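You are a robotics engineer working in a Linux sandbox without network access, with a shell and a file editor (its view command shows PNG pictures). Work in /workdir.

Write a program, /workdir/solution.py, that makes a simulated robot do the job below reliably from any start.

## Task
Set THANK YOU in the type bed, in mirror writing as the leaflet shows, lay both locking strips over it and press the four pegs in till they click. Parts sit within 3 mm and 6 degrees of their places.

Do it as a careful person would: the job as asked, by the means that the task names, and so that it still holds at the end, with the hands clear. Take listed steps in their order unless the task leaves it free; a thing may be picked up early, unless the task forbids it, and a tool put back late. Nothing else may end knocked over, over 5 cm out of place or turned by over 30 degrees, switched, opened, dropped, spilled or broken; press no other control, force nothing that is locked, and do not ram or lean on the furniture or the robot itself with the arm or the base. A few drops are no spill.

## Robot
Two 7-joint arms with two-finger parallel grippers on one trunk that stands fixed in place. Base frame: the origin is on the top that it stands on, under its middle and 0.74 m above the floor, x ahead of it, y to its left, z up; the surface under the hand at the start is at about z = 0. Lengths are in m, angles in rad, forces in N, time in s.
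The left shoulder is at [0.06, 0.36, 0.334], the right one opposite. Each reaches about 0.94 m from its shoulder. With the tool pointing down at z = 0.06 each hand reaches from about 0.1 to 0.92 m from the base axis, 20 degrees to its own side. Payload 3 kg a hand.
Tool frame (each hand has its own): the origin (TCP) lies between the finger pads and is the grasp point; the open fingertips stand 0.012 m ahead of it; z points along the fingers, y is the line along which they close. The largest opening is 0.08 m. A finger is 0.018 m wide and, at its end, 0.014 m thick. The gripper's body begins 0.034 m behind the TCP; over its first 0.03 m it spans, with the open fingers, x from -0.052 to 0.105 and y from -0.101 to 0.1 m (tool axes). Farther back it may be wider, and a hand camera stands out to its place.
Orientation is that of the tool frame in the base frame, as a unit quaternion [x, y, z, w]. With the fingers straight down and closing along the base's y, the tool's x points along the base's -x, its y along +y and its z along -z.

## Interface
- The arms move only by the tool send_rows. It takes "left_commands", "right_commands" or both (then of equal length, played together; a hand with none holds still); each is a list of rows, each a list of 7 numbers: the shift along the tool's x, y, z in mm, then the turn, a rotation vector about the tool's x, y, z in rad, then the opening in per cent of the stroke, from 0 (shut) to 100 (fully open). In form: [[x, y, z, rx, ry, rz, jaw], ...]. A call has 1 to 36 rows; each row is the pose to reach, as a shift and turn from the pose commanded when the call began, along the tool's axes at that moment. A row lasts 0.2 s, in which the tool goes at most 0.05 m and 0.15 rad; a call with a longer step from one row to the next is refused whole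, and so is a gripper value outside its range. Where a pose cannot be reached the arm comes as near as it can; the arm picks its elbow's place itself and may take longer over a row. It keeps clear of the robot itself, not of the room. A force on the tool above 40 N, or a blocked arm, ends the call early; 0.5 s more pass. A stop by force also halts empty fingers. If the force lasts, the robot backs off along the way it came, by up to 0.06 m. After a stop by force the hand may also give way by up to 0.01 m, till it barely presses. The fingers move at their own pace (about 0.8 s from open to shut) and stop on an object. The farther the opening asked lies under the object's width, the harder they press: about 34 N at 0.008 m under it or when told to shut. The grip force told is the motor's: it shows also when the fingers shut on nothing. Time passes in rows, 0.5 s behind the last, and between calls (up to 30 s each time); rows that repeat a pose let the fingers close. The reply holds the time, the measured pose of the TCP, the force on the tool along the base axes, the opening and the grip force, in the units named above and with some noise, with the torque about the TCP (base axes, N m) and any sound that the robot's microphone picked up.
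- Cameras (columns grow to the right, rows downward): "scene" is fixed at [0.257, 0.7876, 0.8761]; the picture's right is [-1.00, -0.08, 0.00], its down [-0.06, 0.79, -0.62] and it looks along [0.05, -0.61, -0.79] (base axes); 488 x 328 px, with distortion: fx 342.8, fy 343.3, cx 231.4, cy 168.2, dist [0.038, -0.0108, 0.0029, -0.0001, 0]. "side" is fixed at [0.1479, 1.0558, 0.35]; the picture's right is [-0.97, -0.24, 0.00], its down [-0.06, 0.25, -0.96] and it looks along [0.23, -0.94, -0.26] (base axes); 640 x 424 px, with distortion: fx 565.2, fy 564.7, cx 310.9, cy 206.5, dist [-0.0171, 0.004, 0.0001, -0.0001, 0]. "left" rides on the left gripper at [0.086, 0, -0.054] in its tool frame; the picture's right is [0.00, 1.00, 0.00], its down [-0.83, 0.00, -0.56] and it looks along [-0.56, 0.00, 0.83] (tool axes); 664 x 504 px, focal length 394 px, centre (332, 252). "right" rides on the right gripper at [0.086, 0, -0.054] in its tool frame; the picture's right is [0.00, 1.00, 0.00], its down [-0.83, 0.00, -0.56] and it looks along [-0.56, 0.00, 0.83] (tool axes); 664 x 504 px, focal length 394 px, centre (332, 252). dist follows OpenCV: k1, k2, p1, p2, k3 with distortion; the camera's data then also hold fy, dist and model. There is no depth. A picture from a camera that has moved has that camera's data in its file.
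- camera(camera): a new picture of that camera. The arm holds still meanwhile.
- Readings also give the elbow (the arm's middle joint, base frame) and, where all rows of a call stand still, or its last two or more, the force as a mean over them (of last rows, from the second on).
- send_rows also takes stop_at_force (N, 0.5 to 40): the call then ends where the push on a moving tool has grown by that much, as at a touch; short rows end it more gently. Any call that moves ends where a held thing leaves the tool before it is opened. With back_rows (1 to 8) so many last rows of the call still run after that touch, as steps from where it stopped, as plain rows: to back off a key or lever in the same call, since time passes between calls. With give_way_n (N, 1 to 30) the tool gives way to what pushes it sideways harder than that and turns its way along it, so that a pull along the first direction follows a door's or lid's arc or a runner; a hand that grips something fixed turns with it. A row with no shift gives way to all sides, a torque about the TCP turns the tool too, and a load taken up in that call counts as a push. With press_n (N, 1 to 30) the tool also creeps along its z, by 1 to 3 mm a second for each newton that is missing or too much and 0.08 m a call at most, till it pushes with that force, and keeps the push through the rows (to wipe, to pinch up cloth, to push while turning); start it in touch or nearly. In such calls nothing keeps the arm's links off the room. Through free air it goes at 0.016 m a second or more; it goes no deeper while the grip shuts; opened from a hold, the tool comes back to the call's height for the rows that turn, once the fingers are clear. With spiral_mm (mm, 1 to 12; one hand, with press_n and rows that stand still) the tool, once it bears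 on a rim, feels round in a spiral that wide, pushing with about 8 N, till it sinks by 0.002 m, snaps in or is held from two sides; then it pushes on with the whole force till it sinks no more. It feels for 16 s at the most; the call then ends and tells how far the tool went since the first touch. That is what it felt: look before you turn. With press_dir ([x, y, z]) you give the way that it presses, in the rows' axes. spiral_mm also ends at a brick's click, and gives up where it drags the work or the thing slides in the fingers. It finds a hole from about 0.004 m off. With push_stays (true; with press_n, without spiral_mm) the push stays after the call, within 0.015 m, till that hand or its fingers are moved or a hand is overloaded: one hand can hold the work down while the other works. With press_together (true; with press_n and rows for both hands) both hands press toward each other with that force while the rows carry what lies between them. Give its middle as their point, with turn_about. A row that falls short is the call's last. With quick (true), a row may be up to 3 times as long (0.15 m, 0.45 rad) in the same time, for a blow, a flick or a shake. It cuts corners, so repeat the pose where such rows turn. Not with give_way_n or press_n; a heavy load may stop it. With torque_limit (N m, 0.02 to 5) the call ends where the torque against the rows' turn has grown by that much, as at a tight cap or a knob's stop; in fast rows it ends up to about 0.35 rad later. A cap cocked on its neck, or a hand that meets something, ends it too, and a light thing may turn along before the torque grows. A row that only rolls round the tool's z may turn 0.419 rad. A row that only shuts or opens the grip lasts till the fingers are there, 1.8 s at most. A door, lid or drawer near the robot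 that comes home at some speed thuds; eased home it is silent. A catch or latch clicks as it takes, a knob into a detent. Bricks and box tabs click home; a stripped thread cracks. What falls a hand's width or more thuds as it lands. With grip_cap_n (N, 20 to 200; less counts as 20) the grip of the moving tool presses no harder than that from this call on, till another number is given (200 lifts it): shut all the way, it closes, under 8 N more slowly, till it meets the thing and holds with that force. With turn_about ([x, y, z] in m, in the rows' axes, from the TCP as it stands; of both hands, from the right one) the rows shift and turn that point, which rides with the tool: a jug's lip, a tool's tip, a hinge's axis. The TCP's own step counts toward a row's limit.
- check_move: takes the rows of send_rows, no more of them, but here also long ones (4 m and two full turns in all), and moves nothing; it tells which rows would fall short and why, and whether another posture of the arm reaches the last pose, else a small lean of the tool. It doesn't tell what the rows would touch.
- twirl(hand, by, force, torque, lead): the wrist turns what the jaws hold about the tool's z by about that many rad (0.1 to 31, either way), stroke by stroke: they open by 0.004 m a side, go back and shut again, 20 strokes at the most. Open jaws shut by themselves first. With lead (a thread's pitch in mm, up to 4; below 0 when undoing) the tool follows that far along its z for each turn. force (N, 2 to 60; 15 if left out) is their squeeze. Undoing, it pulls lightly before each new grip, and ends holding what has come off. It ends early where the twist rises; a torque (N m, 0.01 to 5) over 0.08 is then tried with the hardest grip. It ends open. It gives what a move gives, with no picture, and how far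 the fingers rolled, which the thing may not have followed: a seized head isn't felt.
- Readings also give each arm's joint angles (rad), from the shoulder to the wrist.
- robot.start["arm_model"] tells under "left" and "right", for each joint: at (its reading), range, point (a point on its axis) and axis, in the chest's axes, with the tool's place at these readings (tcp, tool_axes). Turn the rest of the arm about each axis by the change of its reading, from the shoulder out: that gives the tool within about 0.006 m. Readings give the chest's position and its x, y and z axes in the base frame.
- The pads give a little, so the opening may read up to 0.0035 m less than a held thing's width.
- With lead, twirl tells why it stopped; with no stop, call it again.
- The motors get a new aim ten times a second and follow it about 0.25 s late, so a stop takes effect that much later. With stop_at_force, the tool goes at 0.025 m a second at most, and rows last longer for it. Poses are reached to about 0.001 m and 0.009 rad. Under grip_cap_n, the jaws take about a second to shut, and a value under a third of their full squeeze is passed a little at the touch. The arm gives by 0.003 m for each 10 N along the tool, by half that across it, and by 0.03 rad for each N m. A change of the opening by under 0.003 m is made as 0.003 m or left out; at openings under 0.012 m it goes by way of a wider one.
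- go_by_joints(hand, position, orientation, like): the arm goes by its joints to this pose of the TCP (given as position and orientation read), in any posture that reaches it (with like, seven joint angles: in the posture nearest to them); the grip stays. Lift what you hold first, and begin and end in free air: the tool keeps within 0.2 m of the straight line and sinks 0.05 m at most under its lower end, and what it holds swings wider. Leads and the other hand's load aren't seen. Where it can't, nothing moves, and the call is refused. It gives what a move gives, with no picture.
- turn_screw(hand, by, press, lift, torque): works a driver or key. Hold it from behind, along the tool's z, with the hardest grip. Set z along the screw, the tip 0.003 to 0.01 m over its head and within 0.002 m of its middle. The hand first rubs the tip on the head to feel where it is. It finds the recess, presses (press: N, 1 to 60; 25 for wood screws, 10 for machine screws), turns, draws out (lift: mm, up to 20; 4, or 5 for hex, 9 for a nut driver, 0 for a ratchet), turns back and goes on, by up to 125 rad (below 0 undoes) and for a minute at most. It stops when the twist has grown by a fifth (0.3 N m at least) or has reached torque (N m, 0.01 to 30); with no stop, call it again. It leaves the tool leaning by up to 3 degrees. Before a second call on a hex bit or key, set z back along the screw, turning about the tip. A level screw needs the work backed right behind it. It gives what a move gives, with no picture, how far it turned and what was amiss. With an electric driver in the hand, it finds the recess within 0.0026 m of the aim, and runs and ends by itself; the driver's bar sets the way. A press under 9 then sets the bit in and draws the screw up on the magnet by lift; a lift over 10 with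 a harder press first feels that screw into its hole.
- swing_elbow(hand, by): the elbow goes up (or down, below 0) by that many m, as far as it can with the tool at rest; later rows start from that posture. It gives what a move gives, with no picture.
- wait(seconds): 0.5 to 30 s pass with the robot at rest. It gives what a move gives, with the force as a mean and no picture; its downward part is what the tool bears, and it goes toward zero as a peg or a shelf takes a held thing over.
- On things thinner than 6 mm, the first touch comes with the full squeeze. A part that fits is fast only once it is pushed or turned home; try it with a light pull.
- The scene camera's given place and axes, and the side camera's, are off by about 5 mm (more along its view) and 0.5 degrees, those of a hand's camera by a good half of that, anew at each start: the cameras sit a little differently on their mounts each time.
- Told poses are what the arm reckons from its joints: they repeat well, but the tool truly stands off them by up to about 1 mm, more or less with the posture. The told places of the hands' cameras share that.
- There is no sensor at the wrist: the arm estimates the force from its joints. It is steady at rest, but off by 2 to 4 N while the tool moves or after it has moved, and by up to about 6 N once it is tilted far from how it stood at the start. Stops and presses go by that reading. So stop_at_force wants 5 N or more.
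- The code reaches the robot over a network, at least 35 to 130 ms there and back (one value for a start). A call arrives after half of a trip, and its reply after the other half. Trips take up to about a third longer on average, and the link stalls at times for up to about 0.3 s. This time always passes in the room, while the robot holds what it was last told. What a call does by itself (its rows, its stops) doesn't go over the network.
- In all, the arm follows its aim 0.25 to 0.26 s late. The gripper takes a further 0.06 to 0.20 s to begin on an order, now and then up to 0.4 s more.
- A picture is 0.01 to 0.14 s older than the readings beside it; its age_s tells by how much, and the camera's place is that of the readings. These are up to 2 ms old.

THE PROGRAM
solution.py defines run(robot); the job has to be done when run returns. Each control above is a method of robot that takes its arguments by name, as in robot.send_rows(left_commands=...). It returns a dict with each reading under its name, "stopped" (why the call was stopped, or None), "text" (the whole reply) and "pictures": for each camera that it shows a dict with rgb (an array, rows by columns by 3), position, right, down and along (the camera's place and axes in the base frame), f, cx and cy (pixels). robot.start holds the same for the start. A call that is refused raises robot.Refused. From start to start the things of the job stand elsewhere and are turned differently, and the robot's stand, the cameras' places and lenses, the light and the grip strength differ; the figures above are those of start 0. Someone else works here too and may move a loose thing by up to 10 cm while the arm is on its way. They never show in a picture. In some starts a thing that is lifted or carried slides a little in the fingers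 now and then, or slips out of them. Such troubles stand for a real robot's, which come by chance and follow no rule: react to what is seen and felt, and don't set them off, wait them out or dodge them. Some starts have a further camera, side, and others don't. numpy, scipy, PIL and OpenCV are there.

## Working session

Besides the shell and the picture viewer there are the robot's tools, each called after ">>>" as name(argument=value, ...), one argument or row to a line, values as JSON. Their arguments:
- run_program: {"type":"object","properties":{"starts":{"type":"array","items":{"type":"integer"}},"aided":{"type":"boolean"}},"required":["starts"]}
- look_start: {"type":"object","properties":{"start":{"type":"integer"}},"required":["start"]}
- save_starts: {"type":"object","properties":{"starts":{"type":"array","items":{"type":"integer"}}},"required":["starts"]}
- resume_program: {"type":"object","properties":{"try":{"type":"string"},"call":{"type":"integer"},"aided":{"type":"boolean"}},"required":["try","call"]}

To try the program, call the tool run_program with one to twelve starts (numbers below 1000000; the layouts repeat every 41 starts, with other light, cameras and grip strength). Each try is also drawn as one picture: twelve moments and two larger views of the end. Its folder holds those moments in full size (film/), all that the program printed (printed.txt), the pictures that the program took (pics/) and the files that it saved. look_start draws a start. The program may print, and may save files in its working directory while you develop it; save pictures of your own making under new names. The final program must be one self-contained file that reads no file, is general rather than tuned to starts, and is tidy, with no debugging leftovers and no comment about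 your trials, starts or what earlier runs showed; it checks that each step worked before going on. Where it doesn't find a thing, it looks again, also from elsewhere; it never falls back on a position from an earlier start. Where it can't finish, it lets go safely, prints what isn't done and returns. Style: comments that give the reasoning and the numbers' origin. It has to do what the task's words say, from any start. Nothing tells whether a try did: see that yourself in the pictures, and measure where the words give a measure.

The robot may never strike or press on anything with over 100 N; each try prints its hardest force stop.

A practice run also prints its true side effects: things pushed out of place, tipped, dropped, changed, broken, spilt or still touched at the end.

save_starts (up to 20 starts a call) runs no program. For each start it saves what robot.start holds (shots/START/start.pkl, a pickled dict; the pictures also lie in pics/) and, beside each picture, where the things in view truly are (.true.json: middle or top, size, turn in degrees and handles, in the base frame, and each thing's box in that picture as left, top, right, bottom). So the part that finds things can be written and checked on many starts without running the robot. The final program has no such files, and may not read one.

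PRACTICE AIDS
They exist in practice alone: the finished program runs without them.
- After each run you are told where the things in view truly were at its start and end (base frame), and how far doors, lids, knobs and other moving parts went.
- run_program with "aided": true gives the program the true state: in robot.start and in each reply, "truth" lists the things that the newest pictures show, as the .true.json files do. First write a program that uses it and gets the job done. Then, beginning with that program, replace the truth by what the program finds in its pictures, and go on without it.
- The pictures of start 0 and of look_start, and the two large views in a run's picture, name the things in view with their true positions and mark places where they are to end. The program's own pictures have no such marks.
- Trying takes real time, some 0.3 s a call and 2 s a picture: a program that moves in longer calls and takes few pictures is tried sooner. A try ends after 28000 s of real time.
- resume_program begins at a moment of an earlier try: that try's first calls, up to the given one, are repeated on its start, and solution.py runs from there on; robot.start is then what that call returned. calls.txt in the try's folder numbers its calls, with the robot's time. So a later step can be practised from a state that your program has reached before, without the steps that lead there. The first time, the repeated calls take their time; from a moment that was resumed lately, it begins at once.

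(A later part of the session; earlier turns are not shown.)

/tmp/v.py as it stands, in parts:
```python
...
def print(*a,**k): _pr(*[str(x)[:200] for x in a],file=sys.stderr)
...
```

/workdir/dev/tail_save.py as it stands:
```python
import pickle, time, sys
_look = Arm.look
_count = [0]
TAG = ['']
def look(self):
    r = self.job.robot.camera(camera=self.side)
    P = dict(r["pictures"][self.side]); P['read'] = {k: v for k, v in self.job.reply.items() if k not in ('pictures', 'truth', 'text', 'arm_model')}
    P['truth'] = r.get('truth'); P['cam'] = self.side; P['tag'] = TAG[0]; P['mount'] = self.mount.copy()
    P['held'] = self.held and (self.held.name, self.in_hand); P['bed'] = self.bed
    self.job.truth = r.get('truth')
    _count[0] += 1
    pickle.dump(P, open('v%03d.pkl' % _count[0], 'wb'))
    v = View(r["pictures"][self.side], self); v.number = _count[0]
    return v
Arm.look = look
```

View /workdir/runs/044_start123/film.png

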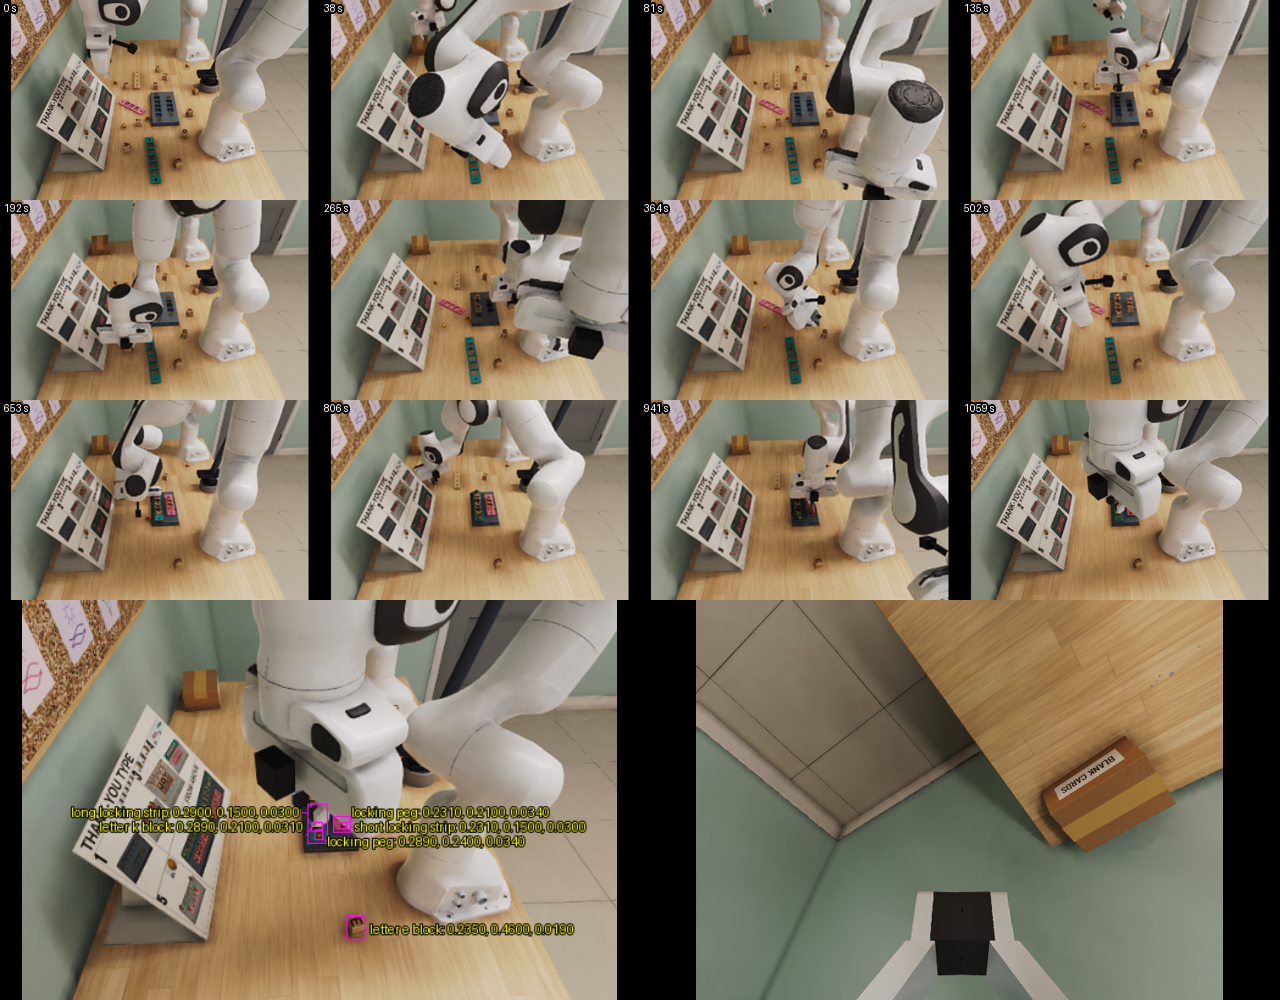

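View /workdir/runs/044_start128/film.png

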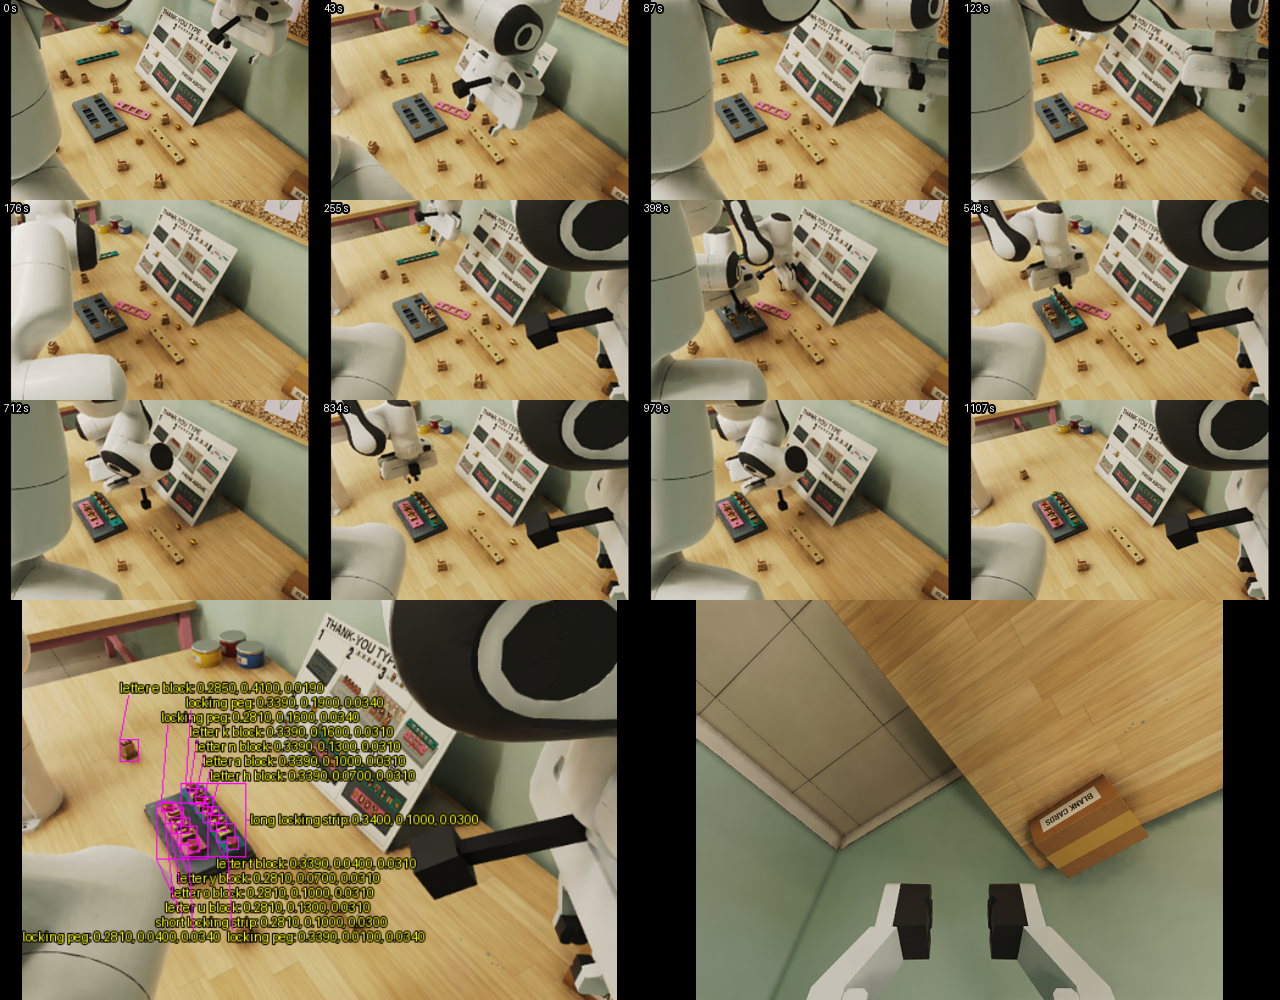

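```bash
cd /workdir && cat runs/044_start123/printed.txt; echo; awk '{$1="";$2="";$3="";print}' runs/044_start123/calls.txt | sort | uniq -c; awk '{$1="";$2="";$3="";print}' runs/044_start128/calls.txt | sort | uniq -c; grep -n "def press\|def push\|def snap\|click" solution.py; ls dev
```

```text
Notice: a peg slipped out of the left hand; looking for it.
Notice: a peg slipped out of the left hand; looking for it.
Done: THANK YOU is set, both strips lie over it and all four pegs clicked.

    107    camera
     69    check_move
    199    go_by_joints
    357    send_rows
    127    camera
     72    check_move
    213    go_by_joints
    346    send_rows
1773:        self.robot, self.reply, self.clicks = robot, robot.start, 0
1783:        self.clicks += any(sound in str(self.reply.get("heard")) for sound in ("snap", "click"))
2114:        part, bed, clicks = arm.held, arm.bed, self.clicks
2159:            self.press(arm, part, bed @ place, clicks)
2163:    def press(self, arm, peg, home, clicks):
2165:        more than `clicks` have been heard. One that jams is left standing, to be set anew."""
2178:        def push(force):
2185:            if self.clicks == clicks:
2187:        if self.clicks > clicks:   # it may catch while it still leans: lay its head flat
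2190:        if self.clicks == clicks:
2192:            raise Setback("a peg did not click")
2276:            print("Done: THANK YOU is set, both strips lie over it and all four pegs clicked.")
ba.py
ba2.py
base0.py
beds.pkl
beds.py
build.py
cal7.npy
drops.py
elb.py
feas.py
lg.sh
lib.py
m1.py
m2.py
m2sum.py
mock.py
mock2.py
mont.py
pegs.sh
plot.py
pr.py
pr2.py
resume.py
s.sh
src_v020
src_v024
src_v027
src_v032
src_v035
src_v038
src_v043
sub.py
sum.py
t1.py
t2.py
t3.py
t4.py
t5.py
t6.py
t7.py
t8.py
t9.py
t_corner.py
t_corner2.py
t_search.py
t_search2.py
t_tilt.py
tail_collect.py
tail_drop.py
tail_log.py
tail_peg.py
tail_probe.py
tail_save.py
tail_x.py
truth.py
util.py
```

```bash
cd /workdir && sed -n 1765,1800p solution.py; sed -n 2105,2287p solution.py; cat dev/tail_log.py; cat dev/build.py; cat dev/resume.py
```

```text
def about(bearing):
    return [bearing, bearing + 0.45, bearing - 0.45]


class Job:
    def __init__(self, robot):
        self.robot, self.reply, self.clicks = robot, robot.start, 0
        self.missed = []   # the places where a part was looked for in vain
        self.arms = [Arm(self, side) for side in SIDES]
        self.table = Table(stand_solids([arm.model.shoulder for arm in self.arms]))

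    def call(self, control, **arguments):
        try:
            self.reply = getattr(self.robot, control)(**arguments)
        except self.robot.Refused as refusal:
            raise Refusal(f"the robot refused a move: {refusal}") from refusal
        self.clicks += any(sound in str(self.reply.get("heard")) for sound in ("snap", "click"))
        return self.reply

    # -- looking

    def first_look(self, arm, point):
        """The hand goes up and toward its own shoulder, which is safe in an unknown room,
        and turns its camera on a point of the table."""
        bearing, _, twist = arm.model.polar(arm.pose)
        above = arm.model.from_polar(bearing, 0.34, 0.42, twist)
        x, y = point - above[:2, 3]
        tilt = np.arctan2(np.hypot(x, y) + 0.07, 0.5)   # the camera is 0.07 back and 0.5 up
        for pose in (above, tool_pose(above[:3, 3], np.arctan2(y, x), LOOK_DOWN - tilt - 0.1)):
            for joints in arm.model.postures(pose):
                arm.swing(joints)
        return arm.look()

    def look_at(self, point, distance, tilts=(0, 20, 35, 50), bearings=ALL_ROUND, arms=None):
        covering = [corners_of(box) for part in self.table.parts
                    if part.placed or part is arm.held
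                    for box in part.solids(view.tool @ arm.in_hand if part is arm.held else None)]
        found = fit([view], BED_SHAPES, arm.bed, (MM, MM, 0, 0, 0, 0.003), 2.5 * MM,
                    covering=view.fingers + covering)
        return found.pose if found.agreement > 0.6 and found.seen > 60 else arm.bed

    def set_part(self, arm, place):
        """Lower the held part into its place and let go. Returns whether it went in."""
        part, bed, clicks = arm.held, arm.bed, self.clicks
        # How far above its place a part first meets something: the pocket's rim, the tops of
        # the letters, the strip's top.
        depth = {"block": POCKET_DEPTH, "strip": BLOCK_TOP - FOOT[2], "peg": PEG_HALF}[part.kind]
        seat = PEG_SNAP if part.kind == "peg" else 0
        high = LETTER_TOP + 0.014 - apply(place, part.points())[:, 2].min()

        def tool(lift):
            return bed @ shift(z=lift) @ place @ inverse(arm.in_hand)

        def height():
            return arm.pose[2, 3] - tool(0)[2, 3]

        def sits_well(view):
            """A part that has slid too far to be made out is better taken anew, once."""
            return self.measure_held(arm, view) or part.troubles > 0

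        def feed_in():
            nonlocal bed
            for _ in range(3):
                stopped = arm.move(tool(depth + 3.5 * MM), stop_at_force=8)
                if stopped and height() > depth + 6 * MM or not sits_well(view := arm.look()):
                    return False
                bed = self.measure_bed(arm, view)
                arm.settle(tool(depth + 3 * MM))
                arm.move(tool(seat - 0.5 * MM), step=1.5 * MM, stop_at_force=7)
                # The play is 0.5 mm a side, less than the aim is good for: feel for the way in.
                if height() > seat + 2 * MM:
                    down = (-arm.pose[2, :3]).tolist()
                    arm.send([arm.pose] * 5, press_n=11, spiral_mm=4, press_dir=down)
                if height() < seat + 3.5 * MM:   # the part's height in the pads is good to 2 mm
                    return True
            return False

        arm.travel(tool(high), tool(0))
        if not (sits_well(arm.look()) and feed_in()):
            part.troubles += 1
            arm.move(tool(high))
            return False
        part.pose = self.table.bed @ place
        arm.release(arm.grasp.width + 7 * MM)
        arm.move(shift(z=0.04) @ arm.pose, step=0.02)
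        if part.kind != "peg" and not self.shows_set(arm.look(), part.name, place):
            raise Lost(part, part.pose[:3, 3], "did not stay in its place")
        if part.kind == "peg":
            self.press(arm, part, bed @ place, clicks)
        part.placed = True
        return True

    def press(self, arm, peg, home, clicks):
        """A peg would slide and swivel in the pads, so the shut fingers push on its head, until
        more than `clicks` have been heard. One that jams is left standing, to be set anew."""
        view = arm.look()
        found = best_fit(fit([view], PEG_HEAD, home @ shift(z=up * MM), (2 * MM,) * 3 + (0.05, 0.05, 0))
                         for up in (0, 3, 6))
        if found.agreement < 0.55 or np.linalg.norm(found.pose[:2, 3] - home[:2, 3]) > 4 * MM:
            raise Lost(peg, home[:3, 3], "did not stay in its hole")
        above_grip = PEG_SNAP + PEG_HALF + FINGER_TIP - HOLDS["peg"]["top"][0]
        touch = home @ shift(z=above_grip) @ arm.grasp.tool
        # For each 10 N from below the arm gives by 3 to 4.5 mm, and 0.3 times that away from its
        # shoulder. So a straight push aims deep and as much inward. The stop comes some 5 N late.
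        bearing = arm.model.polar(touch)[0]
        way = -np.array([0.3 * np.cos(bearing), 0.3 * np.sin(bearing), 1])

        def push(force):
            arm.move(shift(*-5 * MM * way) @ touch)
            arm.move(shift(*(PEG_SNAP + 0.5 * MM * force) * way) @ touch, step=1.5 * MM,
                     stop_at_force=force)

        arm.set_jaw(0.0)
        for force in (22, 30, 35):   # no harder than needed, up to the robot's limit of 40 N
            if self.clicks == clicks:
                push(force)
        if self.clicks > clicks:   # it may catch while it still leans: lay its head flat
            push(18)
        arm.move(shift(z=0.045) @ touch)
        if self.clicks == clicks:
            peg.pose = found.pose
            raise Setback("a peg did not click")

    def bring(self, name, place):
        """Take one part from wherever it lies to its place."""
        table, part, lost_at, reason = self.table, None, None, None
        for arm in self.arms:
            arm.failed = []
        for _ in range(12):   # a toppled part takes up to three rounds, and it may fall again
            try:
                arm = next((arm for arm in self.arms if arm.held), None)
                if arm is None:
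                    if lost_at is not None:
                        part, lost_at = self.search(name, lost_at), None
                    loose = [each for each in table.parts if each.name == name and not each.placed]
                    if part not in loose:
                        # A peg that has fallen on the bed goes first, as it may be in the way.
                        loose.sort(key=lambda each: (each.troubles, each.on_table(), each.seen_from))
                        part = loose[0] if loose else self.search(name)
                    if part is None:
                        reason = "it is nowhere to be seen"
                        break
                    arm = self.pick(part, place)
                planner = Planner(self, arm.held, place)
                handed = arm.grasp.hold in OPPOSITE and planner.leads_on(arm, arm.grasp)
                if handed:
                    arm = self.hand_over(arm, place)
                turned = planner.setting(arm, arm.grasp)
                # A block that was toppled is first stood on the table, to read its letter's way up.
                if turned is not None and not (handed and name in STROKES):
                    if self.set_part(arm, turned):
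                        return
                    reason = "it did not go in"
                    if name == "peg":   # another one may have fallen on the hole
                        lost_at = (table.bed @ place)[:3, 3]
                self.put_down(arm, place)
            except Lost as lost:
                print(f"Notice: {lost}; looking for it.")
                table.parts = [each for each in table.parts if each is not lost.part]
                lost_at, reason = lost.place, lost
            except Unreachable as setback:
                part.troubles += 1
                reason = setback
                if part.troubles > 1:
                    break
            except Setback as setback:
                reason = setback
        self.empty_hands(place)
        raise Setback(f"{Part(name, None)} is not in its place: {reason}")

    def empty_hands(self, place):
        """Lay down what is still held: in a free spot, or else right under the hand."""
        for arm in self.arms:
            if arm.held:
                with suppress(Setback):
                    self.put_down(arm, place)
            if arm.held:
                with suppress(Setback):
                    above = arm.pose
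                    arm.move(shift(z=0.014 - above[2, 3]) @ above, step=5 * MM, stop_at_force=6)
                    arm.release()
                    arm.move(above)

    def do_step(self, steps):
        """What cannot be done at once is tried again after the rest, from a fresh look."""
        for attempt in range(3):
            reasons = []
            if attempt:
                self.survey()
            for name, place in steps:
                if not self.table.part_at(name, place):
                    try:
                        self.bring(name, place)
                    except Setback as setback:
                        reasons.append(str(setback))
            self.inspect(steps)
            if all(self.table.part_at(*step) for step in steps):
                return
        raise Setback("; ".join(reasons) or "a part does not stay in its place")

    def do(self):
        try:
            self.survey(self.find_work_place())
            for steps in STEPS:
                self.do_step(steps)
            print("Done: THANK YOU is set, both strips lie over it and all four pegs clicked.")
        except Setback as setback:
            missing = [str(Part(name, None)) for steps in STEPS for name, place in steps
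                       if not self.table.part_at(name, place)]
            print(f"Not done ({setback}). Still to be set: {', '.join(missing)}.")
        if self.table.leaflet is not None:
            for arm in self.arms:
                arm.park()


def run(robot):
    Job(robot).do()
import functools, traceback
import warnings; warnings.filterwarnings("ignore", message="Gimbal")
np.set_printoptions(precision=1, suppress=True, linewidth=200)
_log = open('log.txt', 'w', buffering=1); _jlog = open('joints.txt', 'w', buffering=1); _depth = [0]; _calls = [0]; _J = [None]
def _fmt(a):
    if isinstance(a, np.ndarray) and a.shape == (4, 4):
        return f"<{a[:3, 3] * 1000} {np.degrees(Rotation.from_matrix(a[:3, :3]).as_euler('ZXY'))}>"
    if isinstance(a, Part): return f"{a.name}{_fmt(a.pose)}"
    if isinstance(a, Arm): return a.side
    if isinstance(a, View): return f"view{a.number}"
    if isinstance(a, Fit): return f"Fit({_fmt(a.pose)} {a.agreement:.2f} {a.seen})"
    if isinstance(a, Grasp): return f"Grasp({a.hold} w{a.width * 1000:.0f} {_fmt(a.tool)})"
    if isinstance(a, list) and a and isinstance(a[0], tuple): return f'[{len(a)} steps]'
    if isinstance(a, (list, tuple)): return '(' + ', '.join(_fmt(x) for x in a[:5]) + ')'
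    if isinstance(a, np.ndarray) and a.size > 6: return 'array'
    if isinstance(a, float): return f"{a:.4g}"
    if isinstance(a, (Job, Planner)): return ''
    return str(a)
def L(*a): print('  ' * _depth[0] + ' '.join(map(_fmt, a)), file=_log)
def _snap(job):
    T = job.table; P = T.parts
    pickle.dump(dict(parts=[(p.name, p.pose, p.seen_from, p.placed) for p in P], bed=T.bed, leaflet=T.leaflet, rack=T.rack,
        arms=[(a.mount, a.bed, P.index(a.held) if a.held else None, a.grasp and tuple(a.grasp), a.in_hand, a.opening) for a in job.arms]), open(f'state{_calls[0]}.pkl', 'wb'))
def _restore(job, S):
    T = job.table; T.bed, T.leaflet, T.rack = S['bed'], S['leaflet'], S['rack']
    for n, pose, d, pl in S['parts']: T.parts.append(Part(n, pose, d)); T.parts[-1].placed = pl
    for a, (a.mount, a.bed, h, g, a.in_hand, a.opening) in zip(job.arms, S['arms']):
        a.held = None if h is None else T.parts[h]; a.grasp = g and Grasp(*g)
def _trace(cls, name):
    f = getattr(cls, name)
    @functools.wraps(f)
    def g(*a, **k):
        if cls is Job and name in ('bring', 'search', 'pick', 'set_part', 'hand_over', 'put_down', 'inspect'): _snap(a[0])
        L(f'#{_calls[0]}', name, *a); _depth[0] += 1; TAG[0] = name; t = time.time()
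        try:
            r = f(*a, **k)
            if r is not None: L('->', r, f'{time.time() - t:.1f}s' if cls is Planner else '')
            return r
        except BaseException as e:
            L('!!', type(e).__name__, e); raise
        finally: _depth[0] -= 1
    setattr(cls, name, g)
for _n in [n for n in vars(Job) if not n.startswith('_') and n not in ('call', 'note', 'look_at', 'do', 'first_look', 'measure_bed', 'measure_held', 'do_step', 'approach', 'scan')]: _trace(Job, _n)
for _n in ('picking', 'resting', 'meeting'): _trace(Planner, _n)
for _n in ('park', 'grip'): _trace(Arm, _n)
_fit = fit
def fit(views, shapes, pose, *a, **k):
    r = _fit(views, shapes, pose, *a, **k)
    if sys._getframe(1).f_code.co_name in vars(Job):
        L('fit', views, shapes[0].colour, 'moved', (r.pose[:3, 3] - pose[:3, 3]) * 1000, np.degrees(to_twist(inverse(pose) @ r.pose)[3:]), f'{r.agreement:.2f}', r.seen)
    return r
_best_fit = best_fit
def best_fit(fits):
    r = _best_fit(fits); who = sys._getframe(1).f_code.co_name
    if who in ('best', 'press') and r.pose is not None: L('   best', who, r)
    return r
_mh = Job.measure_held
def _measure_held(self, arm, view, **k):
    r = _mh(self, arm, view, **k); L('   in hand', view, 'ok' if r else 'UNSEEN', 'off grasp', to_twist(arm.in_hand @ arm.grasp.tool) * [1e3, 1e3, 1e3, 57.3, 57.3, 57.3]); return r
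Job.measure_held = _measure_held
_sp = search_pose
def search_pose(views, name, spot, table):
    t = time.time(); r = _sp(views, name, spot, table); L('search_pose', [v.number for v in views][:5], name, spot, r if r.pose is not None else None, f'{time.time() - t:.1f}s')
    pickle.dump(([v.number for v in views], name, spot, table.bed, table.leaflet, [(p.name, p.pose) for p in table.parts]), open(f'search{views[0].number}_{views[-1].number}.pkl', 'wb')); return r
_T0 = time.time()
class _Spy:
    def __init__(s, r): s._r = r; s._last = r.start
    def __getattr__(s, n):
        v = getattr(s._r, n)
        if n in ('start', 'Refused'): return v
        def g(**k):
            _calls[0] += 1
            if time.time() - _T0 > 2400: raise SystemError('real time is up')
            before = s._last; cpu = time.process_time() - s.__dict__.get('_cpu', 0)
            if cpu > 8: L(f'#{_calls[0]} CPU {cpu:.0f}')
            try: r = v(**k)
            except s._r.Refused as e:
                L(f'#{_calls[0]} REFUSED', n, str(e)[:200]); raise
            finally: s._cpu = time.process_time()
            if 'time_s' in r and 'left_position' in r: s._last = r
            if n == 'go_by_joints':
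                h = k['hand']; dq = abs(np.array(k['like']) - before[h + '_joint angles']).max(); d = np.linalg.norm(np.array(k['position']) - before[h + '_position'])
                took = r['time_s'] - before['time_s']; qerr = abs(np.array(k['like']) - r[h + '_joint angles']).max()
                print(_calls[0], h, f'dq {dq:.2f} d {d:.2f} took {took - cpu:.1f} qerr {qerr:.2f}', np.array(k['like']).round(2).tolist(), file=_jlog)
                if not r['stopped'] and qerr < 0.15: return r
                L('ODD joints', f'{qerr:.2f}', r['stopped'])
            side = 'left' if 'left_commands' in k or k.get('hand') == 'left' else 'right'
            opts = {a: b for a, b in k.items() if a in ('press_n', 'spiral_mm', 'stop_at_force')}
            odd = {a[-11:]: b for a, b in r.items() if any(w in a for w in ('sound', 'heard', 'first touch', 'microphone'))}
            if n == 'check_move':
                if 'every row is in reach' not in r['text']: L(f'#{_calls[0]} check', side, len(k[side + '_commands']), r['text'].split('(')[-1][:80].replace('\n', ' '))
            elif n != 'camera' and (opts or r['stopped'] or odd or n != 'send_rows'):
                L(f'#{_calls[0]} t{r["time_s"]}', n, side, opts, np.array(r[side + '_position']) * 1000, 'F', np.array(r[side + '_contact_force']), f"w{r[side + '_grip_width'] * 1000:.1f}", odd or '', (r['stopped'] or '').split('hand): ')[-1][:60])
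            return r
        return g
_run = run
_MODEL = None
def run(robot):
    if 'arm_model' not in robot.start: robot.start['arm_model'] = pickle.loads(_MODEL)
    try: _run(_Spy(robot))
    except Exception: traceback.print_exc(file=_log); traceback.print_exc(limit=-2)
    L('END calls', _calls[0])
import sys,glob
# build.py [tail ...]
src=''.join(open(f).read() for f in sorted(glob.glob('/workdir/src/p*.py')))
for t in sys.argv[1:]: src+='\n\n'+open(t).read()
open('/workdir/solution.py','w').write(src)
import sys,base64,subprocess,pickle
# resume.py try call [tails]: builds solution.py that restores the job's state of that moment
t,c=sys.argv[1:3]
b=base64.b64encode(open(f'/workdir/runs/{t}/state{c}.pkl','rb').read()).decode()
k=int(t.split('start')[-1])%41
m=base64.b64encode(pickle.dumps(pickle.load(open(f'/workdir/shots/{k}/start.pkl','rb'))['arm_model'])).decode()
open('/tmp/tail_state.py','w').write(f"""import base64
_MODEL = base64.b64decode('{m}')
def _fwp(self):
    _restore(self, pickle.loads(base64.b64decode('{b}')))
    Job.survey = lambda self, views=(): setattr(Job, 'survey', _survey)
_survey = Job.survey
Job.find_work_place = _fwp
_calls[0] = {c}
""")
subprocess.run(['python','/workdir/dev/build.py','/workdir/dev/tail_save.py','/workdir/dev/tail_log.py','/tmp/tail_state.py']+sys.argv[3:])
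```

```bash
cd /workdir && sed -n 420,900p solution.py
```

```text
        for k in range(2, 8):
            links[k] = links[k - 1] @ links[k]
        points = (links[:7, :3, :3] @ self.points[..., None])[..., 0] + links[:7, :3, 3]
        axes = (links[:7, :3, :3] @ self.axes[..., None])[..., 0]
        return links[7] @ self.tool, points, axes

    def solve(self, joints, goal, moving=1):
        """Joints for this pose, found from the given ones by least joint motion, or None."""
        last = np.inf
        for _ in range(25):
            pose, points, axes = self.forward(joints)
            error = np.concatenate([goal[:3, 3] - pose[:3, 3],
                                    cv2.Rodrigues(goal[:3, :3] @ pose[:3, :3].T)[0][:, 0]])
            size = np.linalg.norm(error)
            if size < 5e-4:
                return joints
            if abs(size - last) < 0.01 * size:
                break
            jacobian = np.vstack([np.cross(axes, pose[:3, 3] - points).T, axes.T]) * moving
            step = jacobian.T @ np.linalg.solve(jacobian @ jacobian.T + 1e-4 * np.eye(6), error)
            joints = (joints + step / max(1.0, np.abs(step).max() / 0.5)).clip(self.low, self.high)
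            last = size
        return None

    def trace(self, joints, goal):
        """The joints after rows along the straight way to the goal, or None. The robot follows
        rows with the least joint motion too."""
        for pose in between(self.forward(joints)[0], goal, 0.06, 0.3):
            joints = self.solve(joints, pose)
            if joints is None:
                break
        return joints

    def polar(self, pose):
        """Bearing and radius from the shoulder, and the tool's twist against that bearing,
        counted as the last joint has it."""
        x, y = pose[:2, 3] - self.shoulder[:2]
        bearing, middle = np.arctan2(y, x), self.sense * (self.low[6] + self.high[6]) / 2
        yaw = np.arctan2(-pose[1, 0] - pose[0, 1], pose[1, 1] - pose[0, 0])
        return bearing, np.hypot(x, y), wrap(yaw - bearing + middle) - middle

    def from_polar(self, bearing, radius, height, twist=0.0):
        x, y = self.shoulder[:2] + radius * np.array([np.cos(bearing), np.sin(bearing)])
        return tool_pose((x, y, height), bearing + twist)

    def postures(self, goal, swung=False):
        """Joints for this pose: with the elbow upright, and if asked also swung to the sides."""
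        bearing, _, twist = self.polar(goal)
        # A half-bent arm at the goal's bearing and twist is near every working posture.
        bent = np.array([self.sense * bearing, 0, 0, 2.3, 0, 0.84, -self.sense * twist])
        tries = [(bent, (1, 1, 0, 1, 1, 1, 1))]
        if swung:
            tries += [(bent + [elbow, 0.6, -elbow, 0, wrist, 0, -wrist], 1)
                      for elbow in (0.6, -0.6, 1.3, -1.3) for wrist in (0, 1.6, -1.6)]
        solutions = (self.solve(guess.clip(self.low, self.high), goal, moving)
                     for guess, moving in tries)
        return (joints for joints in solutions if joints is not None)

    def line(self, a, b, step=0.03):
        """Postures from a to b, all joints moving evenly, with the hand at most a step apart."""
        return np.linspace(a, b, int(abs(b - a) @ self.LEVERS / step) + 2)

    def waypoints(self, a, b):
        """Postures that may lead round something between two postures: above and behind each,
        folded up at its bearing, and random ones. The seed only makes a plan repeatable."""
        found = []
        for joints in (a, b):
            pose = self.forward(joints)[0]
            bearing, _, twist = self.polar(pose)
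            found += [self.trace(joints, shift(z=up) @ pose) for up in (0.04, 0.1, 0.2, 0.32)]
            found.append(self.trace(joints, pose @ shift(z=-0.07)))
            for radius, height in ((0.4, 0.18), (0.35, 0.34), (0.5, 0.2), (0.32, 0.55)):
                found += self.postures(self.from_polar(bearing, radius, height, twist))
        scatter = np.random.default_rng(0).normal(
            (0, -0.25, 0, 0, 0, 0.25, 0), (0.4, 0.3, 0.2, 0.3, 0.3, 0.3, 0.5), (30, 7))
        return ([joints for joints in found if joints is not None],
                (np.linspace(a, b, 30) + scatter).clip(self.low, self.high))

    def spheres(self, joints, hand):
        """Spheres round the shoulder and upper arm (5), the elbow and forearm (8), and the hand."""
        pose, points, axes = self.forward(joints)
        shoulder, upper, elbow, wrist = points[1], points[2], points[3], points[5]
        centres = [shoulder + s * axes[1] for s in (-0.07, 0.07)]
        centres += [shoulder + s * (upper - shoulder) for s in (0.25, 0.5, 0.75)]
        centres += [elbow + s * axes[3] for s in (-0.06, 0.06)]
        centres += [wrist - s * self.sense * axes[4] for s in (0.1, 0.2, 0.3)]
        centres += [wrist + s * axes[5] for s in (-0.03, 0.03, 0.075)]
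        return np.vstack([as_spheres(centres, 0.06), moved_spheres(pose, hand)])

    def gap(self, obstacles, joints, hand=None):
        """Clearance of the arm, and the hand if one is given, from the obstacles, and of the hand
        from its own upper arm."""
        spheres = self.spheres(joints, HAND_SPHERES if hand is None else hand)
        return min(obstacles.gap(spheres[4:13] if hand is None else spheres[4:]),
                   sphere_gap(spheres[13:], spheres[:5]))


ARM_GAP = 0.04       # kept between the two arms; the robot itself stops them at about 0.02 m


class Arm:
    """Plans and commands the moves of one arm, and keeps track of what it holds.

    Rows swing the elbow sideways bit by bit, and the robot does not keep it off the room. So rows
    are used only for short straight moves, and all longer ways go by joints.
    """

    def __init__(self, job, side):
        self.job, self.side = job, side
        start = job.robot.start
        chest = shift(*start["chest position"])
        chest[:3, :3] = np.array(start["chest axes"]).T
        self.model = Kinematics(start["arm_model"][side], chest)
        self.outward = 1 if side == "left" else -1   # the sign of y on its own side
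        self.opening = self.width                    # as last asked for
        self.mount = np.eye(4)   # the camera's true place, seen from its told place
        self.bed = None          # the bed's pose as this arm reckons it
        self.held = None         # the part in the fingers
        self.grasp = None        # how it was taken
        self.in_hand = None      # and its pose in the tool frame
        self.failed = []         # tool poses that did not work in the present step
        self.trail = []          # the postures that it has come by

    def read(self, name):
        return np.array(self.job.reply[f"{self.side}_{name}"], float)

    @property
    def other(self):
        return next(arm for arm in self.job.arms if arm is not self)

    @property
    def pose(self):
        pose = shift(*self.read("position"))
        pose[:3, :3] = Rotation.from_quat(self.read("orientation")).as_matrix()
        return pose

    @property
    def joints(self):
        return self.read("joint angles")

    @property
    def width(self):
        return float(self.read("grip_width"))

    def has_failed(self, tool):
        return any(np.linalg.norm(tool[:3, 3] - pose[:3, 3]) < 0.01 and apart(tool, pose)[1] < 0.1
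                   for pose in self.failed)

    def strain(self, tool):
        """Lower for the poses that the arm takes with ease."""
        bearing, radius, twist = self.model.polar(tool)
        return 3 * lean(tool) + 0.1 * abs(twist) + 0.1 * abs(bearing) + abs(radius - 0.45)

    # -- commands

    def rows(self, poses):
        """Rows count from the measured pose, so each call makes up for the lag of the last."""
        origin, jaw = inverse(self.pose), float(np.clip(self.opening / 0.08 * 100, 0, 100))
        twists = [to_twist(origin @ pose) for pose in poses]
        return {f"{self.side}_commands": [[*(twist[:3] / MM).tolist(), *twist[3:].tolist(), jaw]
                                          for twist in twists]}

    def allows(self, poses):
        """Ask the robot whether it would get through these poses."""
        try:
            answer = self.job.robot.check_move(**self.rows(poses))
        except self.job.robot.Refused:
            return False
        return f"{self.side} hand would fall short" not in answer

    def command(self, control, **arguments):
        """Make a move and see that the load is still there. Returns why it stopped early, or None."""
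        stopped = self.job.call(control, **arguments)["stopped"]
        if self.held and not self.holds(self.grasp):
            part, self.held, place = self.held, None, self.pose[:3, 3]
            if place[2] < 0.09:   # it may have come to rest close by
                self.move(shift(z=0.04) @ self.pose)
            raise Lost(part, place, f"slipped out of the {self.side} hand")
        return stopped

    def send(self, poses, **options):
        """Run through these poses, one a row. Returns why the arm stopped early, or None."""
        # 20 rows turn less than half a turn, so their rotation vectors do not flip.
        # The lead-in keeps the first row under the robot's limit of 0.05 m and 0.15 rad.
        for first in range(0, len(poses), 20):
            batch = poses[first:first + 20]
            lead_in = between(self.pose, batch[0], 0.045, 0.145)[:-1]
            if len(lead_in) > 1:
                return "it fell short"
            if stopped := self.command("send_rows", **self.rows(lead_in + batch), **options):
                return stopped
        return None

    def move(self, goal, step=0.03, **options):
        """Straight to the goal, and one row more to settle."""
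        return self.send(between(self.pose, goal, step) + [goal], **options)

    def settle(self, goal):
        """Friction in the joints leaves up to 1 mm; nudging halves that."""
        for _ in range(3):
            distance, angle = apart(self.pose, goal)
            if distance < 0.35 * MM and angle < 0.006:
                break
            self.move(goal)

    def swing(self, joints):
        """Move all joints evenly to this posture."""
        # The robot wants the tool within 0.2 m of a straight line; legs of 1.2 rad keep it so.
        legs = int(abs(joints - self.joints)[:6].max() / 1.2) + 1
        self.trail.append(self.joints)
        for end in np.linspace(self.joints, joints, legs + 1)[1:]:
            poses = [self.model.forward(each)[0] for each in self.model.line(self.joints, end)[1:]]
            goal = poses[-1]
            try:
                stopped = self.command(
                    "go_by_joints", hand=self.side, position=goal[:3, 3].tolist(), like=end.tolist(),
                    orientation=Rotation.from_matrix(goal[:3, :3]).as_quat().tolist())
            except Refusal:   # in tight places only rows will do
                stopped = self.send(poses) if self.allows(poses[:20]) else "the robot refused"
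            distance, angle = apart(self.pose, goal)
            if stopped or distance > 0.01 or angle > 0.05:
                raise Setback(f"the {self.side} hand did not get there: {stopped or 'it fell short'}")

    def set_jaw(self, opening):
        self.opening = opening
        self.send([self.pose] * 2)

    def holds(self, grasp):
        """The pads give, so the opening reads up to 3.5 mm under the part's width.
        In a skew grasp the part may turn to a narrower side."""
        least = 3 * MM if grasp.hold == "skew" else grasp.width - 4 * MM
        return least < self.width < grasp.width + 3 * MM

    def grip(self, part, grasp, in_hand):
        """Shut the jaws; returns whether they stopped at the part's width."""
        opening = self.opening
        self.set_jaw(0.0)
        if not self.holds(grasp):
            self.set_jaw(opening)
            return False
        # The pads have turned the part square to them and pushed it to the middle.
        x, _, z, _, swivel, _ = to_twist(in_hand @ grasp.tool)
        self.in_hand = shift(x, 0, z) @ turn("y", swivel) @ inverse(grasp.tool)
        self.held, self.grasp = part, grasp
        return True

    def release(self, opening=None):
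        """Open the jaws. A force on the tool halts them; then the hand eases off and tries again."""
        self.held, opening = None, opening or self.grasp.opening
        for _ in range(3):
            self.set_jaw(opening)
            if self.width > opening - 3.5 * MM:
                break
            self.move(shift(z=MM) @ self.pose)

    def look(self):
        picture = self.job.robot.camera(camera=self.side)["pictures"][self.side]
        return View(picture, self)

    # -- clearance

    def fingers(self):
        """The fingers as convex pieces in the base frame."""
        pad = slab((18 * MM, 15 * MM), (-5 * MM, FINGER_TIP), 0, 7 * MM)
        stem = np.vstack([slab((19 * MM, 13 * MM), [-3 * MM], 0, 9 * MM),
                          slab((24 * MM, 20 * MM), [-36 * MM], 0, 19 * MM)])
        return [apply(self.pose, (piece + [0, self.width / 2, 0]) * [1, sign, 1])
                for piece in (pad, stem) for sign in (-1, 1)]

    def hand(self):
        """Spheres of the hand and its load, in the tool frame."""
        spheres = hand_spheres(self.width)
        if self.held is None:
            return spheres
        return np.vstack([spheres, as_spheres(apply(self.in_hand, self.held.points()))])

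    def spheres(self):
        """The whole arm as it stands."""
        return self.model.spheres(self.joints, self.hand())

    def travel_obstacles(self, spheres=None):
        # Unseen or moved parts are allowed for by a layer over the whole table, a block high.
        layer = TABLE_TOP._replace(pad=BLOCK_TOP)
        return Obstacles(self.job.table.solids(without=[self.held, self.other.held]) + [layer],
                         spheres)

    def posture(self, obstacles, goal, then=None, swung=False):
        """Joints for the goal, from which rows can go on to `then`, with the arm 3 mm clear at
        both; None if there are none. The hand itself is the caller's concern."""
        for joints in self.model.postures(goal, swung):
            ends = [joints] if then is None else [joints, self.model.trace(joints, then)]
            if all(end is not None and self.model.gap(obstacles, end) > 3 * MM for end in ends):
                return joints
        return None

    # -- routes

    def route(self, final, obstacles):
        """The postures to pass on a free way to the final one, or None."""
        model, hand = self.model, self.hand()
        plain, scattered = model.waypoints(self.joints, final)
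        # Out of a tight corner, the way in may be the only one.
        stops = np.array([self.joints, final, *plain, *self.trail[-10:], *scattered])
        tight = [(model.forward(end)[0][:3, 3], model.gap(obstacles, end, hand)) for end in stops[:2]]

        def surcharge(a, b):
            """A leg needs 12 mm of room and is better with 30 mm. Ends that are tighter than
            that are left and reached at a widening gap."""
            line, extra = model.line(a, b), 0
            for joints in np.roll(line, len(line) // 2, axis=0):
                place, gap = model.forward(joints)[0][:3, 3], model.gap(obstacles, joints, hand)
                widening = min(room + (0.08 if room > 0 else 0.5) * np.linalg.norm(place - end)
                               for end, room in tight) - 1.5 * MM
                if gap < min(12 * MM, widening):
                    return np.inf
                if gap < min(30 * MM, widening):
                    extra = 2
            return extra

        # A leg costs its time, counted in rad, with 0.6 for starting and stopping. Only the legs
        # of the shortest way are tested, until one way has passed whole; 250 tests take seconds.
        costs, tested = cdist(stops, stops, "chebyshev") + 0.6, set()
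        costs[-len(scattered):] += 1
        if self.held:   # a load is carried low, where a fall does the least harm
            costs += [5 * max(model.forward(stop)[0][2, 3] - 0.12, 0) for stop in stops]
        while len(tested) < 250:
            lengths, onward = dijkstra(costs.T, indices=1, return_predecessors=True)
            if np.isinf(lengths[0]):
                break
            way = [0]
            while way[-1] != 1:
                way.append(onward[way[-1]])
            leg = next((leg for leg in zip(way, way[1:]) if leg not in tested), None)
            if leg is None:
                return stops[way[1:]]
            tested.add(leg)
            costs[leg] += surcharge(*stops[list(leg)])
        return None

    def travel(self, goal, then=None, keep_free=None, make_room=True):
        """Go to a pose in free air, from which rows are to go on to the pose `then`. The other
        arm first makes room, also round the spheres of keep_free."""
        model, obstacles, hand = self.model, self.travel_obstacles(), self.hand()
        try:
            final = self.posture(obstacles, goal, then, swung=True)
            way = None if final is None else self.route(final, obstacles)
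            if way is not None and make_room:
                corners = [self.joints, *way] + ([] if then is None else [model.trace(final, then)])
                swept = np.vstack([model.spheres(joints, hand) for a, b in zip(corners, corners[1:])
                                   for joints in model.line(a, b, 0.08)[1:]]
                                  + ([] if keep_free is None else [keep_free]))
                if sphere_gap(swept, self.other.spheres()) < ARM_GAP:
                    self.other.park(swept)
            if way is None or not self.pass_other(final):
                raise Setback(f"the {self.side} hand has no free way to {goal[:3, 3].round(2)}")
            if then is not None and not self.allows([goal, then]):
                raise Setback(f"the {self.side} hand may not go to {then[:3, 3].round(2)}")
        except Lost:
            raise
        except Setback:
            self.failed += [goal] if then is None else [goal, then]
            raise

    def pass_other(self, final):
        """Take a way that leads past the other arm; returns whether there was one."""
        way = self.route(final, self.travel_obstacles(self.other.spheres() + [0, 0, 0, 0.01]))
        for joints in [] if way is None else way:
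            self.swing(joints)
        return way is not None

    def park(self, keep_free=None):
        """Fold the arm up near its own shoulder, as clear of the given spheres as it can be."""
        present = self.other.spheres()
        keep_free = present if keep_free is None else np.vstack([keep_free, present])
        obstacles, hand, choices = self.travel_obstacles(), self.hand(), []
        for height, bearing in itertools.product((0.42, 0.25), (35, 0, 70, -30, 100, -55, 125)):
            goal = self.model.from_polar(self.outward * bearing * DEG, 0.33, height)
            for joints in self.model.postures(goal):
                if self.model.gap(obstacles, joints, hand) > 0.025:
                    room = sphere_gap(self.model.spheres(joints, hand), keep_free)
                    choices.append((min(round(room, 2), 2 * ARM_GAP), joints))
        for _, joints in sorted(choices, key=lambda choice: -choice[0])[:4]:
            with suppress(Setback):   # the robot may find one way too close to the other arm
                if abs(joints - self.joints).max() < 0.15 or self.pass_other(joints):
                    return


# ---------------------------------------------------------------- what the things look like

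def hues(rgb):
    """Log ratios red/green and green/blue: they hardly change with light and shade.
    The added 12 keeps the grain of dark pixels down."""
    logs = np.log(rgb + 12)
    return logs[..., 0] - logs[..., 1], logs[..., 1] - logs[..., 2]


# How much of each colour a pair of hues has. Wood lies between (0.1, 0.15) and (0.5, 0.6),
# letters near (1.1, 0.15), pink (0.55, -0.1), green (-0.9, 0.1), brass (0.4, 1.2), grey (0, 0).
COLOURS = {"red": (1, -0.75), "pink": (1, -1.4), "green": (-1, 0), "brass": (0, 1),
           "wood": (0.7, 0.7), "grey": (-0.7, -0.7)}


def colour(rgb, name):
    if name == "dark":
        return -np.log(rgb.mean(-1) + 12)
    (first, second), weights = hues(rgb), COLOURS[name]
    return weights[0] * first + weights[1] * second


def coloured(rgb, name):
    """The pixels that have a part's colour. The limits lie about half way between the wood's
    amount and the part's, and lower for the letters, whose thin strokes blur into the wood."""
    amount = colour(rgb, name)
    if name == "brass":   # warm light takes the wood close to brass, so compare with the wood
        mask = amount > np.median(amount[amount > min(0.15, amount.mean())]) + 0.25
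    elif name == "pink":
        mask = (amount > 0.25) & (hues(rgb)[1] < 0.08)
    else:
        mask = amount > {"red": 0.27, "green": 0.35}[name]
    return cv2.morphologyEx(mask.astype(np.uint8), cv2.MORPH_CLOSE, np.ones((3, 3))) > 0


# A shape is a union of convex pieces (arrays of corners) that stands out by one colour.
Shape = namedtuple("Shape", "colour pieces")


def corners_of(box):
    return apply(box.pose, list(itertools.product(*np.outer(box.half + box.pad, (-1, 1)))))


def arc(angles, middle, height):
    return [(np.cos(a), middle + height * np.sin(a)) for a in np.radians(angles)]


# Middle lines of the mirrored letters, in half widths and half heights. E and L are spares.
LETTER_HALF, STROKE_RADIUS = np.array([6.7 * MM, 8.7 * MM]), 1.55 * MM
STROKES = {
    "T": [[(-1, 1), (1, 1)], [(0, 1), (0, -1)]],
    "H": [[(-1, -1), (-1, 1)], [(1, -1), (1, 1)], [(-1, 0), (1, 0)]],
    "A": [[(-1, -1), (0, 1), (1, -1)], [(-0.7, -0.42), (0.7, -0.42)]],
    "N": [[(-1, 1), (-1, -1), (1, 1), (1, -1)]],
    "K": [[(1, -1), (1, 1)], [(1, -0.15), (-0.9, 1)], [(0.3, 0.2), (-1, -1)]],
    "Y": [[(-1, 1), (0, 0), (1, 1)], [(0, 0), (0, -1)]],
    "O": [arc(range(0, 361, 30), 0, 1)],
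    "U": [[(-1, 1), *arc(range(180, 361, 30), -0.3, 0.7), (1, 1)]],
    "E": [[(-0.85, 1), (1, 1), (1, -1), (-0.85, -1)], [(1, 0), (-0.47, 0)]],
    "L": [[(0.9, 1), (0.9, -1), (-0.8, -1)]],
}
HALF_TURN_ALIKE = ("H", "N", "O", "long", "short")


def letter_shape(letter):
    return Shape("red", [np.vstack([disc(STROKE_RADIUS, (BODY[2], BLOCK_TOP), *LETTER_HALF * end, 12)
                                    for end in ends])
                         for line in STROKES[letter] for ends in zip(line, line[1:])])


def strip_shape(row):
    """Two rails, a bar between each two windows, and two end plates with round corners.
    Only the top face: the walls lie in the shade."""
    heights, end, corner = [STRIP_THICK], STRIP_LENGTH[row] / 2, 4 * MM
    middles, rail = [x for x, _ in pocket_places(row)], (STRIP_WIDTH - WINDOW[1]) / 2
    pieces = [slab((PITCH - WINDOW[0], STRIP_WIDTH - MM), heights, x + PITCH / 2)
              for x in middles[:-1]]
    for sign in (-1, 1):
        pieces.append(slab((2 * middles[-1] + PITCH, rail), heights, 0,
                           sign * (STRIP_WIDTH - rail) / 2))
        pieces.append(np.vstack(
            [slab((0, STRIP_WIDTH), heights, sign * (middles[-1] + WINDOW[0] / 2))]
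            + [disc(corner, heights, sign * (end - corner), y * (STRIP_WIDTH / 2 - corner), 12)
               for y in (-1, 1)]))
    return Shape("green" if row == "long" else "pink", pieces)


BEVEL = 1.5 * MM
SHAPES = {name: letter_shape(name) for name in STROKES} | {row: strip_shape(row) for row in ROW_Y}
HEAD_FACE = disc(HEAD_RADIUS - BEVEL, [PEG_HALF])
HEAD_CAP = np.vstack([HEAD_FACE, disc(HEAD_RADIUS, [PEG_HALF - BEVEL])])
SHAPES["peg"] = Shape("brass", [
    np.vstack([HEAD_CAP, disc(HEAD_RADIUS, [0])]),
    np.vstack([disc(SHANK_RADIUS, (MM, BEVEL - PEG_HALF)), disc(SHANK_RADIUS - BEVEL, [-PEG_HALF])])])
```

```bash
cd /workdir && python - <<'E'
import glob,re
for d in sorted(glob.glob('runs/04[34]_start*')):
    L=[l.split() for l in open(d+'/calls.txt') if l.strip()]
    out=[]
    i=0
    while i<len(L):
        if L[i][3]=='camera':
            j=i+1
            while j<len(L) and L[j][3]=='send_rows': j+=1
            n=j-i-1
            if n>=6 and i>len(L)*0.5:
                ts=[float(L[k][1])-float(L[k-1][1]) for k in range(i+1,j)]
                if ts[0]<2.5 and sum(t>2.2 for t in ts)>=2: out.append((L[i+1][0],n,[round(t,1) for t in ts]))
            i=j
        else: i+=1
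    if d.endswith(('123','128','121')):
        print(d)
        for o in out: print('  ',o)
E
```

```text
runs/044_start121
   ('468', 8, [1.5, 0.9, 3.6, 1.0, 4.1, 1.0, 2.1, 1.2])
   ('520', 8, [1.2, 1.0, 2.8, 0.9, 3.9, 1.0, 3.1, 1.1])
   ('616', 8, [1.2, 1.0, 3.0, 1.0, 4.4, 1.0, 3.3, 1.2])
runs/044_start123
   ('480', 6, [1.2, 1.0, 3.8, 0.9, 2.3, 1.2])
   ('548', 8, [1.4, 1.0, 3.1, 0.9, 4.3, 1.0, 3.4, 1.2])
   ('646', 8, [1.4, 1.0, 3.2, 1.0, 3.6, 1.0, 3.3, 1.1])
   ('720', 6, [1.4, 1.0, 3.6, 1.0, 3.2, 1.2])
runs/044_start128
   ('465', 6, [1.1, 1.0, 3.1, 1.0, 2.9, 1.1])
   ('533', 6, [1.4, 1.0, 3.6, 0.9, 3.1, 1.1])
   ('693', 6, [1.0, 0.9, 2.3, 10.2, 1.1, 1.2])
   ('700', 8, [1.2, 0.9, 3.0, 1.0, 4.2, 0.9, 3.2, 1.1])
   ('747', 8, [1.2, 0.9, 2.9, 0.9, 3.3, 0.9, 3.1, 1.1])
```

```bash
cd /workdir && cp solution.py dev/final_v043.py && cat > solution.py <<'E'
def run(robot):
    s = robot.start
    print({k: s.get(k) for k in ("time_s", "stopped", "heard", "left_position", "left_contact_force", "right_position", "right_contact_force")})
E
```

```text
(no output)
```

>>> resume_program(
  try="044_start123",
  call=552,
)

```text
start 123: the program ran to its end; ended at 801 s after 0 calls; force stops 0; side effects: gw type peg is still touched; picture: runs/045_start123/film.png
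truly, at the start (base frame, m): letter t block middle [0.382, 0.247, 0.019], turned -94.0 degrees; letter h block middle [0.29, -0.015, 0.019], turned 174.0 degrees; letter a block middle [0.429, 0.376, 0.019], turned 89.0 degrees; letter n block middle [0.449, -0.023, 0.019], turned 23.0 degrees; letter k block middle [0.141, 0.199, 0.019], turned -81.0 degrees; long locking strip middle [0.33, 0.424, 0.004], turned 95.0 degrees; letter y block middle [0.264, -0.176, 0.019], turned -162.0 degrees; letter o block middle [0.187, 0.322, 0.019], turned -32.0 degrees; letter u block middle [0.08, 0.042, 0.019], turned 19.0 degrees; short locking strip middle [0.417, 0.127, 0.004], turned -38.0 degrees; locking peg middle [0.452, 0.255, 0.009], turned 30.0 degrees; locking peg middle [0.341, 0.222, 0.009], turned 92.0 degrees; locking peg middle [0.077, -0.214, 0.009], turned 158.0 degrees; locking peg middle [0.515, -0.07, 0.009], turned -60.0 degrees; leaflet middle [0.605, 0.252, 0.133], turned -91.0 degrees; carton of blank cards middle [0.64, -0.47, 0.035], turned -83.0 degrees
truly, at the end (base frame, m): letter t block middle [0.289, 0.09, 0.031], turned -90.0 degrees; letter h block middle [0.289, 0.12, 0.031], turned 90.0 degrees; letter a block middle [0.289, 0.15, 0.031], turned -90.0 degrees; letter n block middle [0.289, 0.18, 0.031], turned 90.0 degrees; letter k block middle [0.289, 0.21, 0.031], turned -90.0 degrees; long locking strip middle [0.288, 0.15, 0.03], turned 90.0 degrees; letter y block middle [0.231, 0.12, 0.031], turned -90.0 degrees; letter o block middle [0.231, 0.15, 0.031], turned -90.0 degrees; letter u block middle [0.231, 0.18, 0.031], turned -90.0 degrees; short locking strip middle [0.231, 0.15, 0.03], turned -90.0 degrees; locking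 peg middle [0.289, 0.24, 0.034], turned 76.0 degrees; locking peg middle [0.289, 0.06, 0.034], turned 74.0 degrees; locking peg middle [0.077, -0.214, 0.009], turned 158.0 degrees; locking peg middle [0.515, -0.07, 0.009], turned -60.0 degrees; letter l block middle [0.23, -0.095, 0.019], turned -110.0 degrees; leaflet middle [0.605, 0.252, 0.133], turned -91.0 degrees
{'time_s': 800.9, 'stopped': "stopped in row 14 (right hand): the force on the tool changed by as much as was asked; the commanded pose now lies on the row's line, as far along as the tool got", 'heard': None, 'left_position': [0.3795, 0.1997, 0.1596], 'left_contact_force': [0.1, -1.4, -0.1], 'right_position': [0.2893, 0.0606, 0.0582], 'right_contact_force': [-3.4, -0.1, 3.5]}
```

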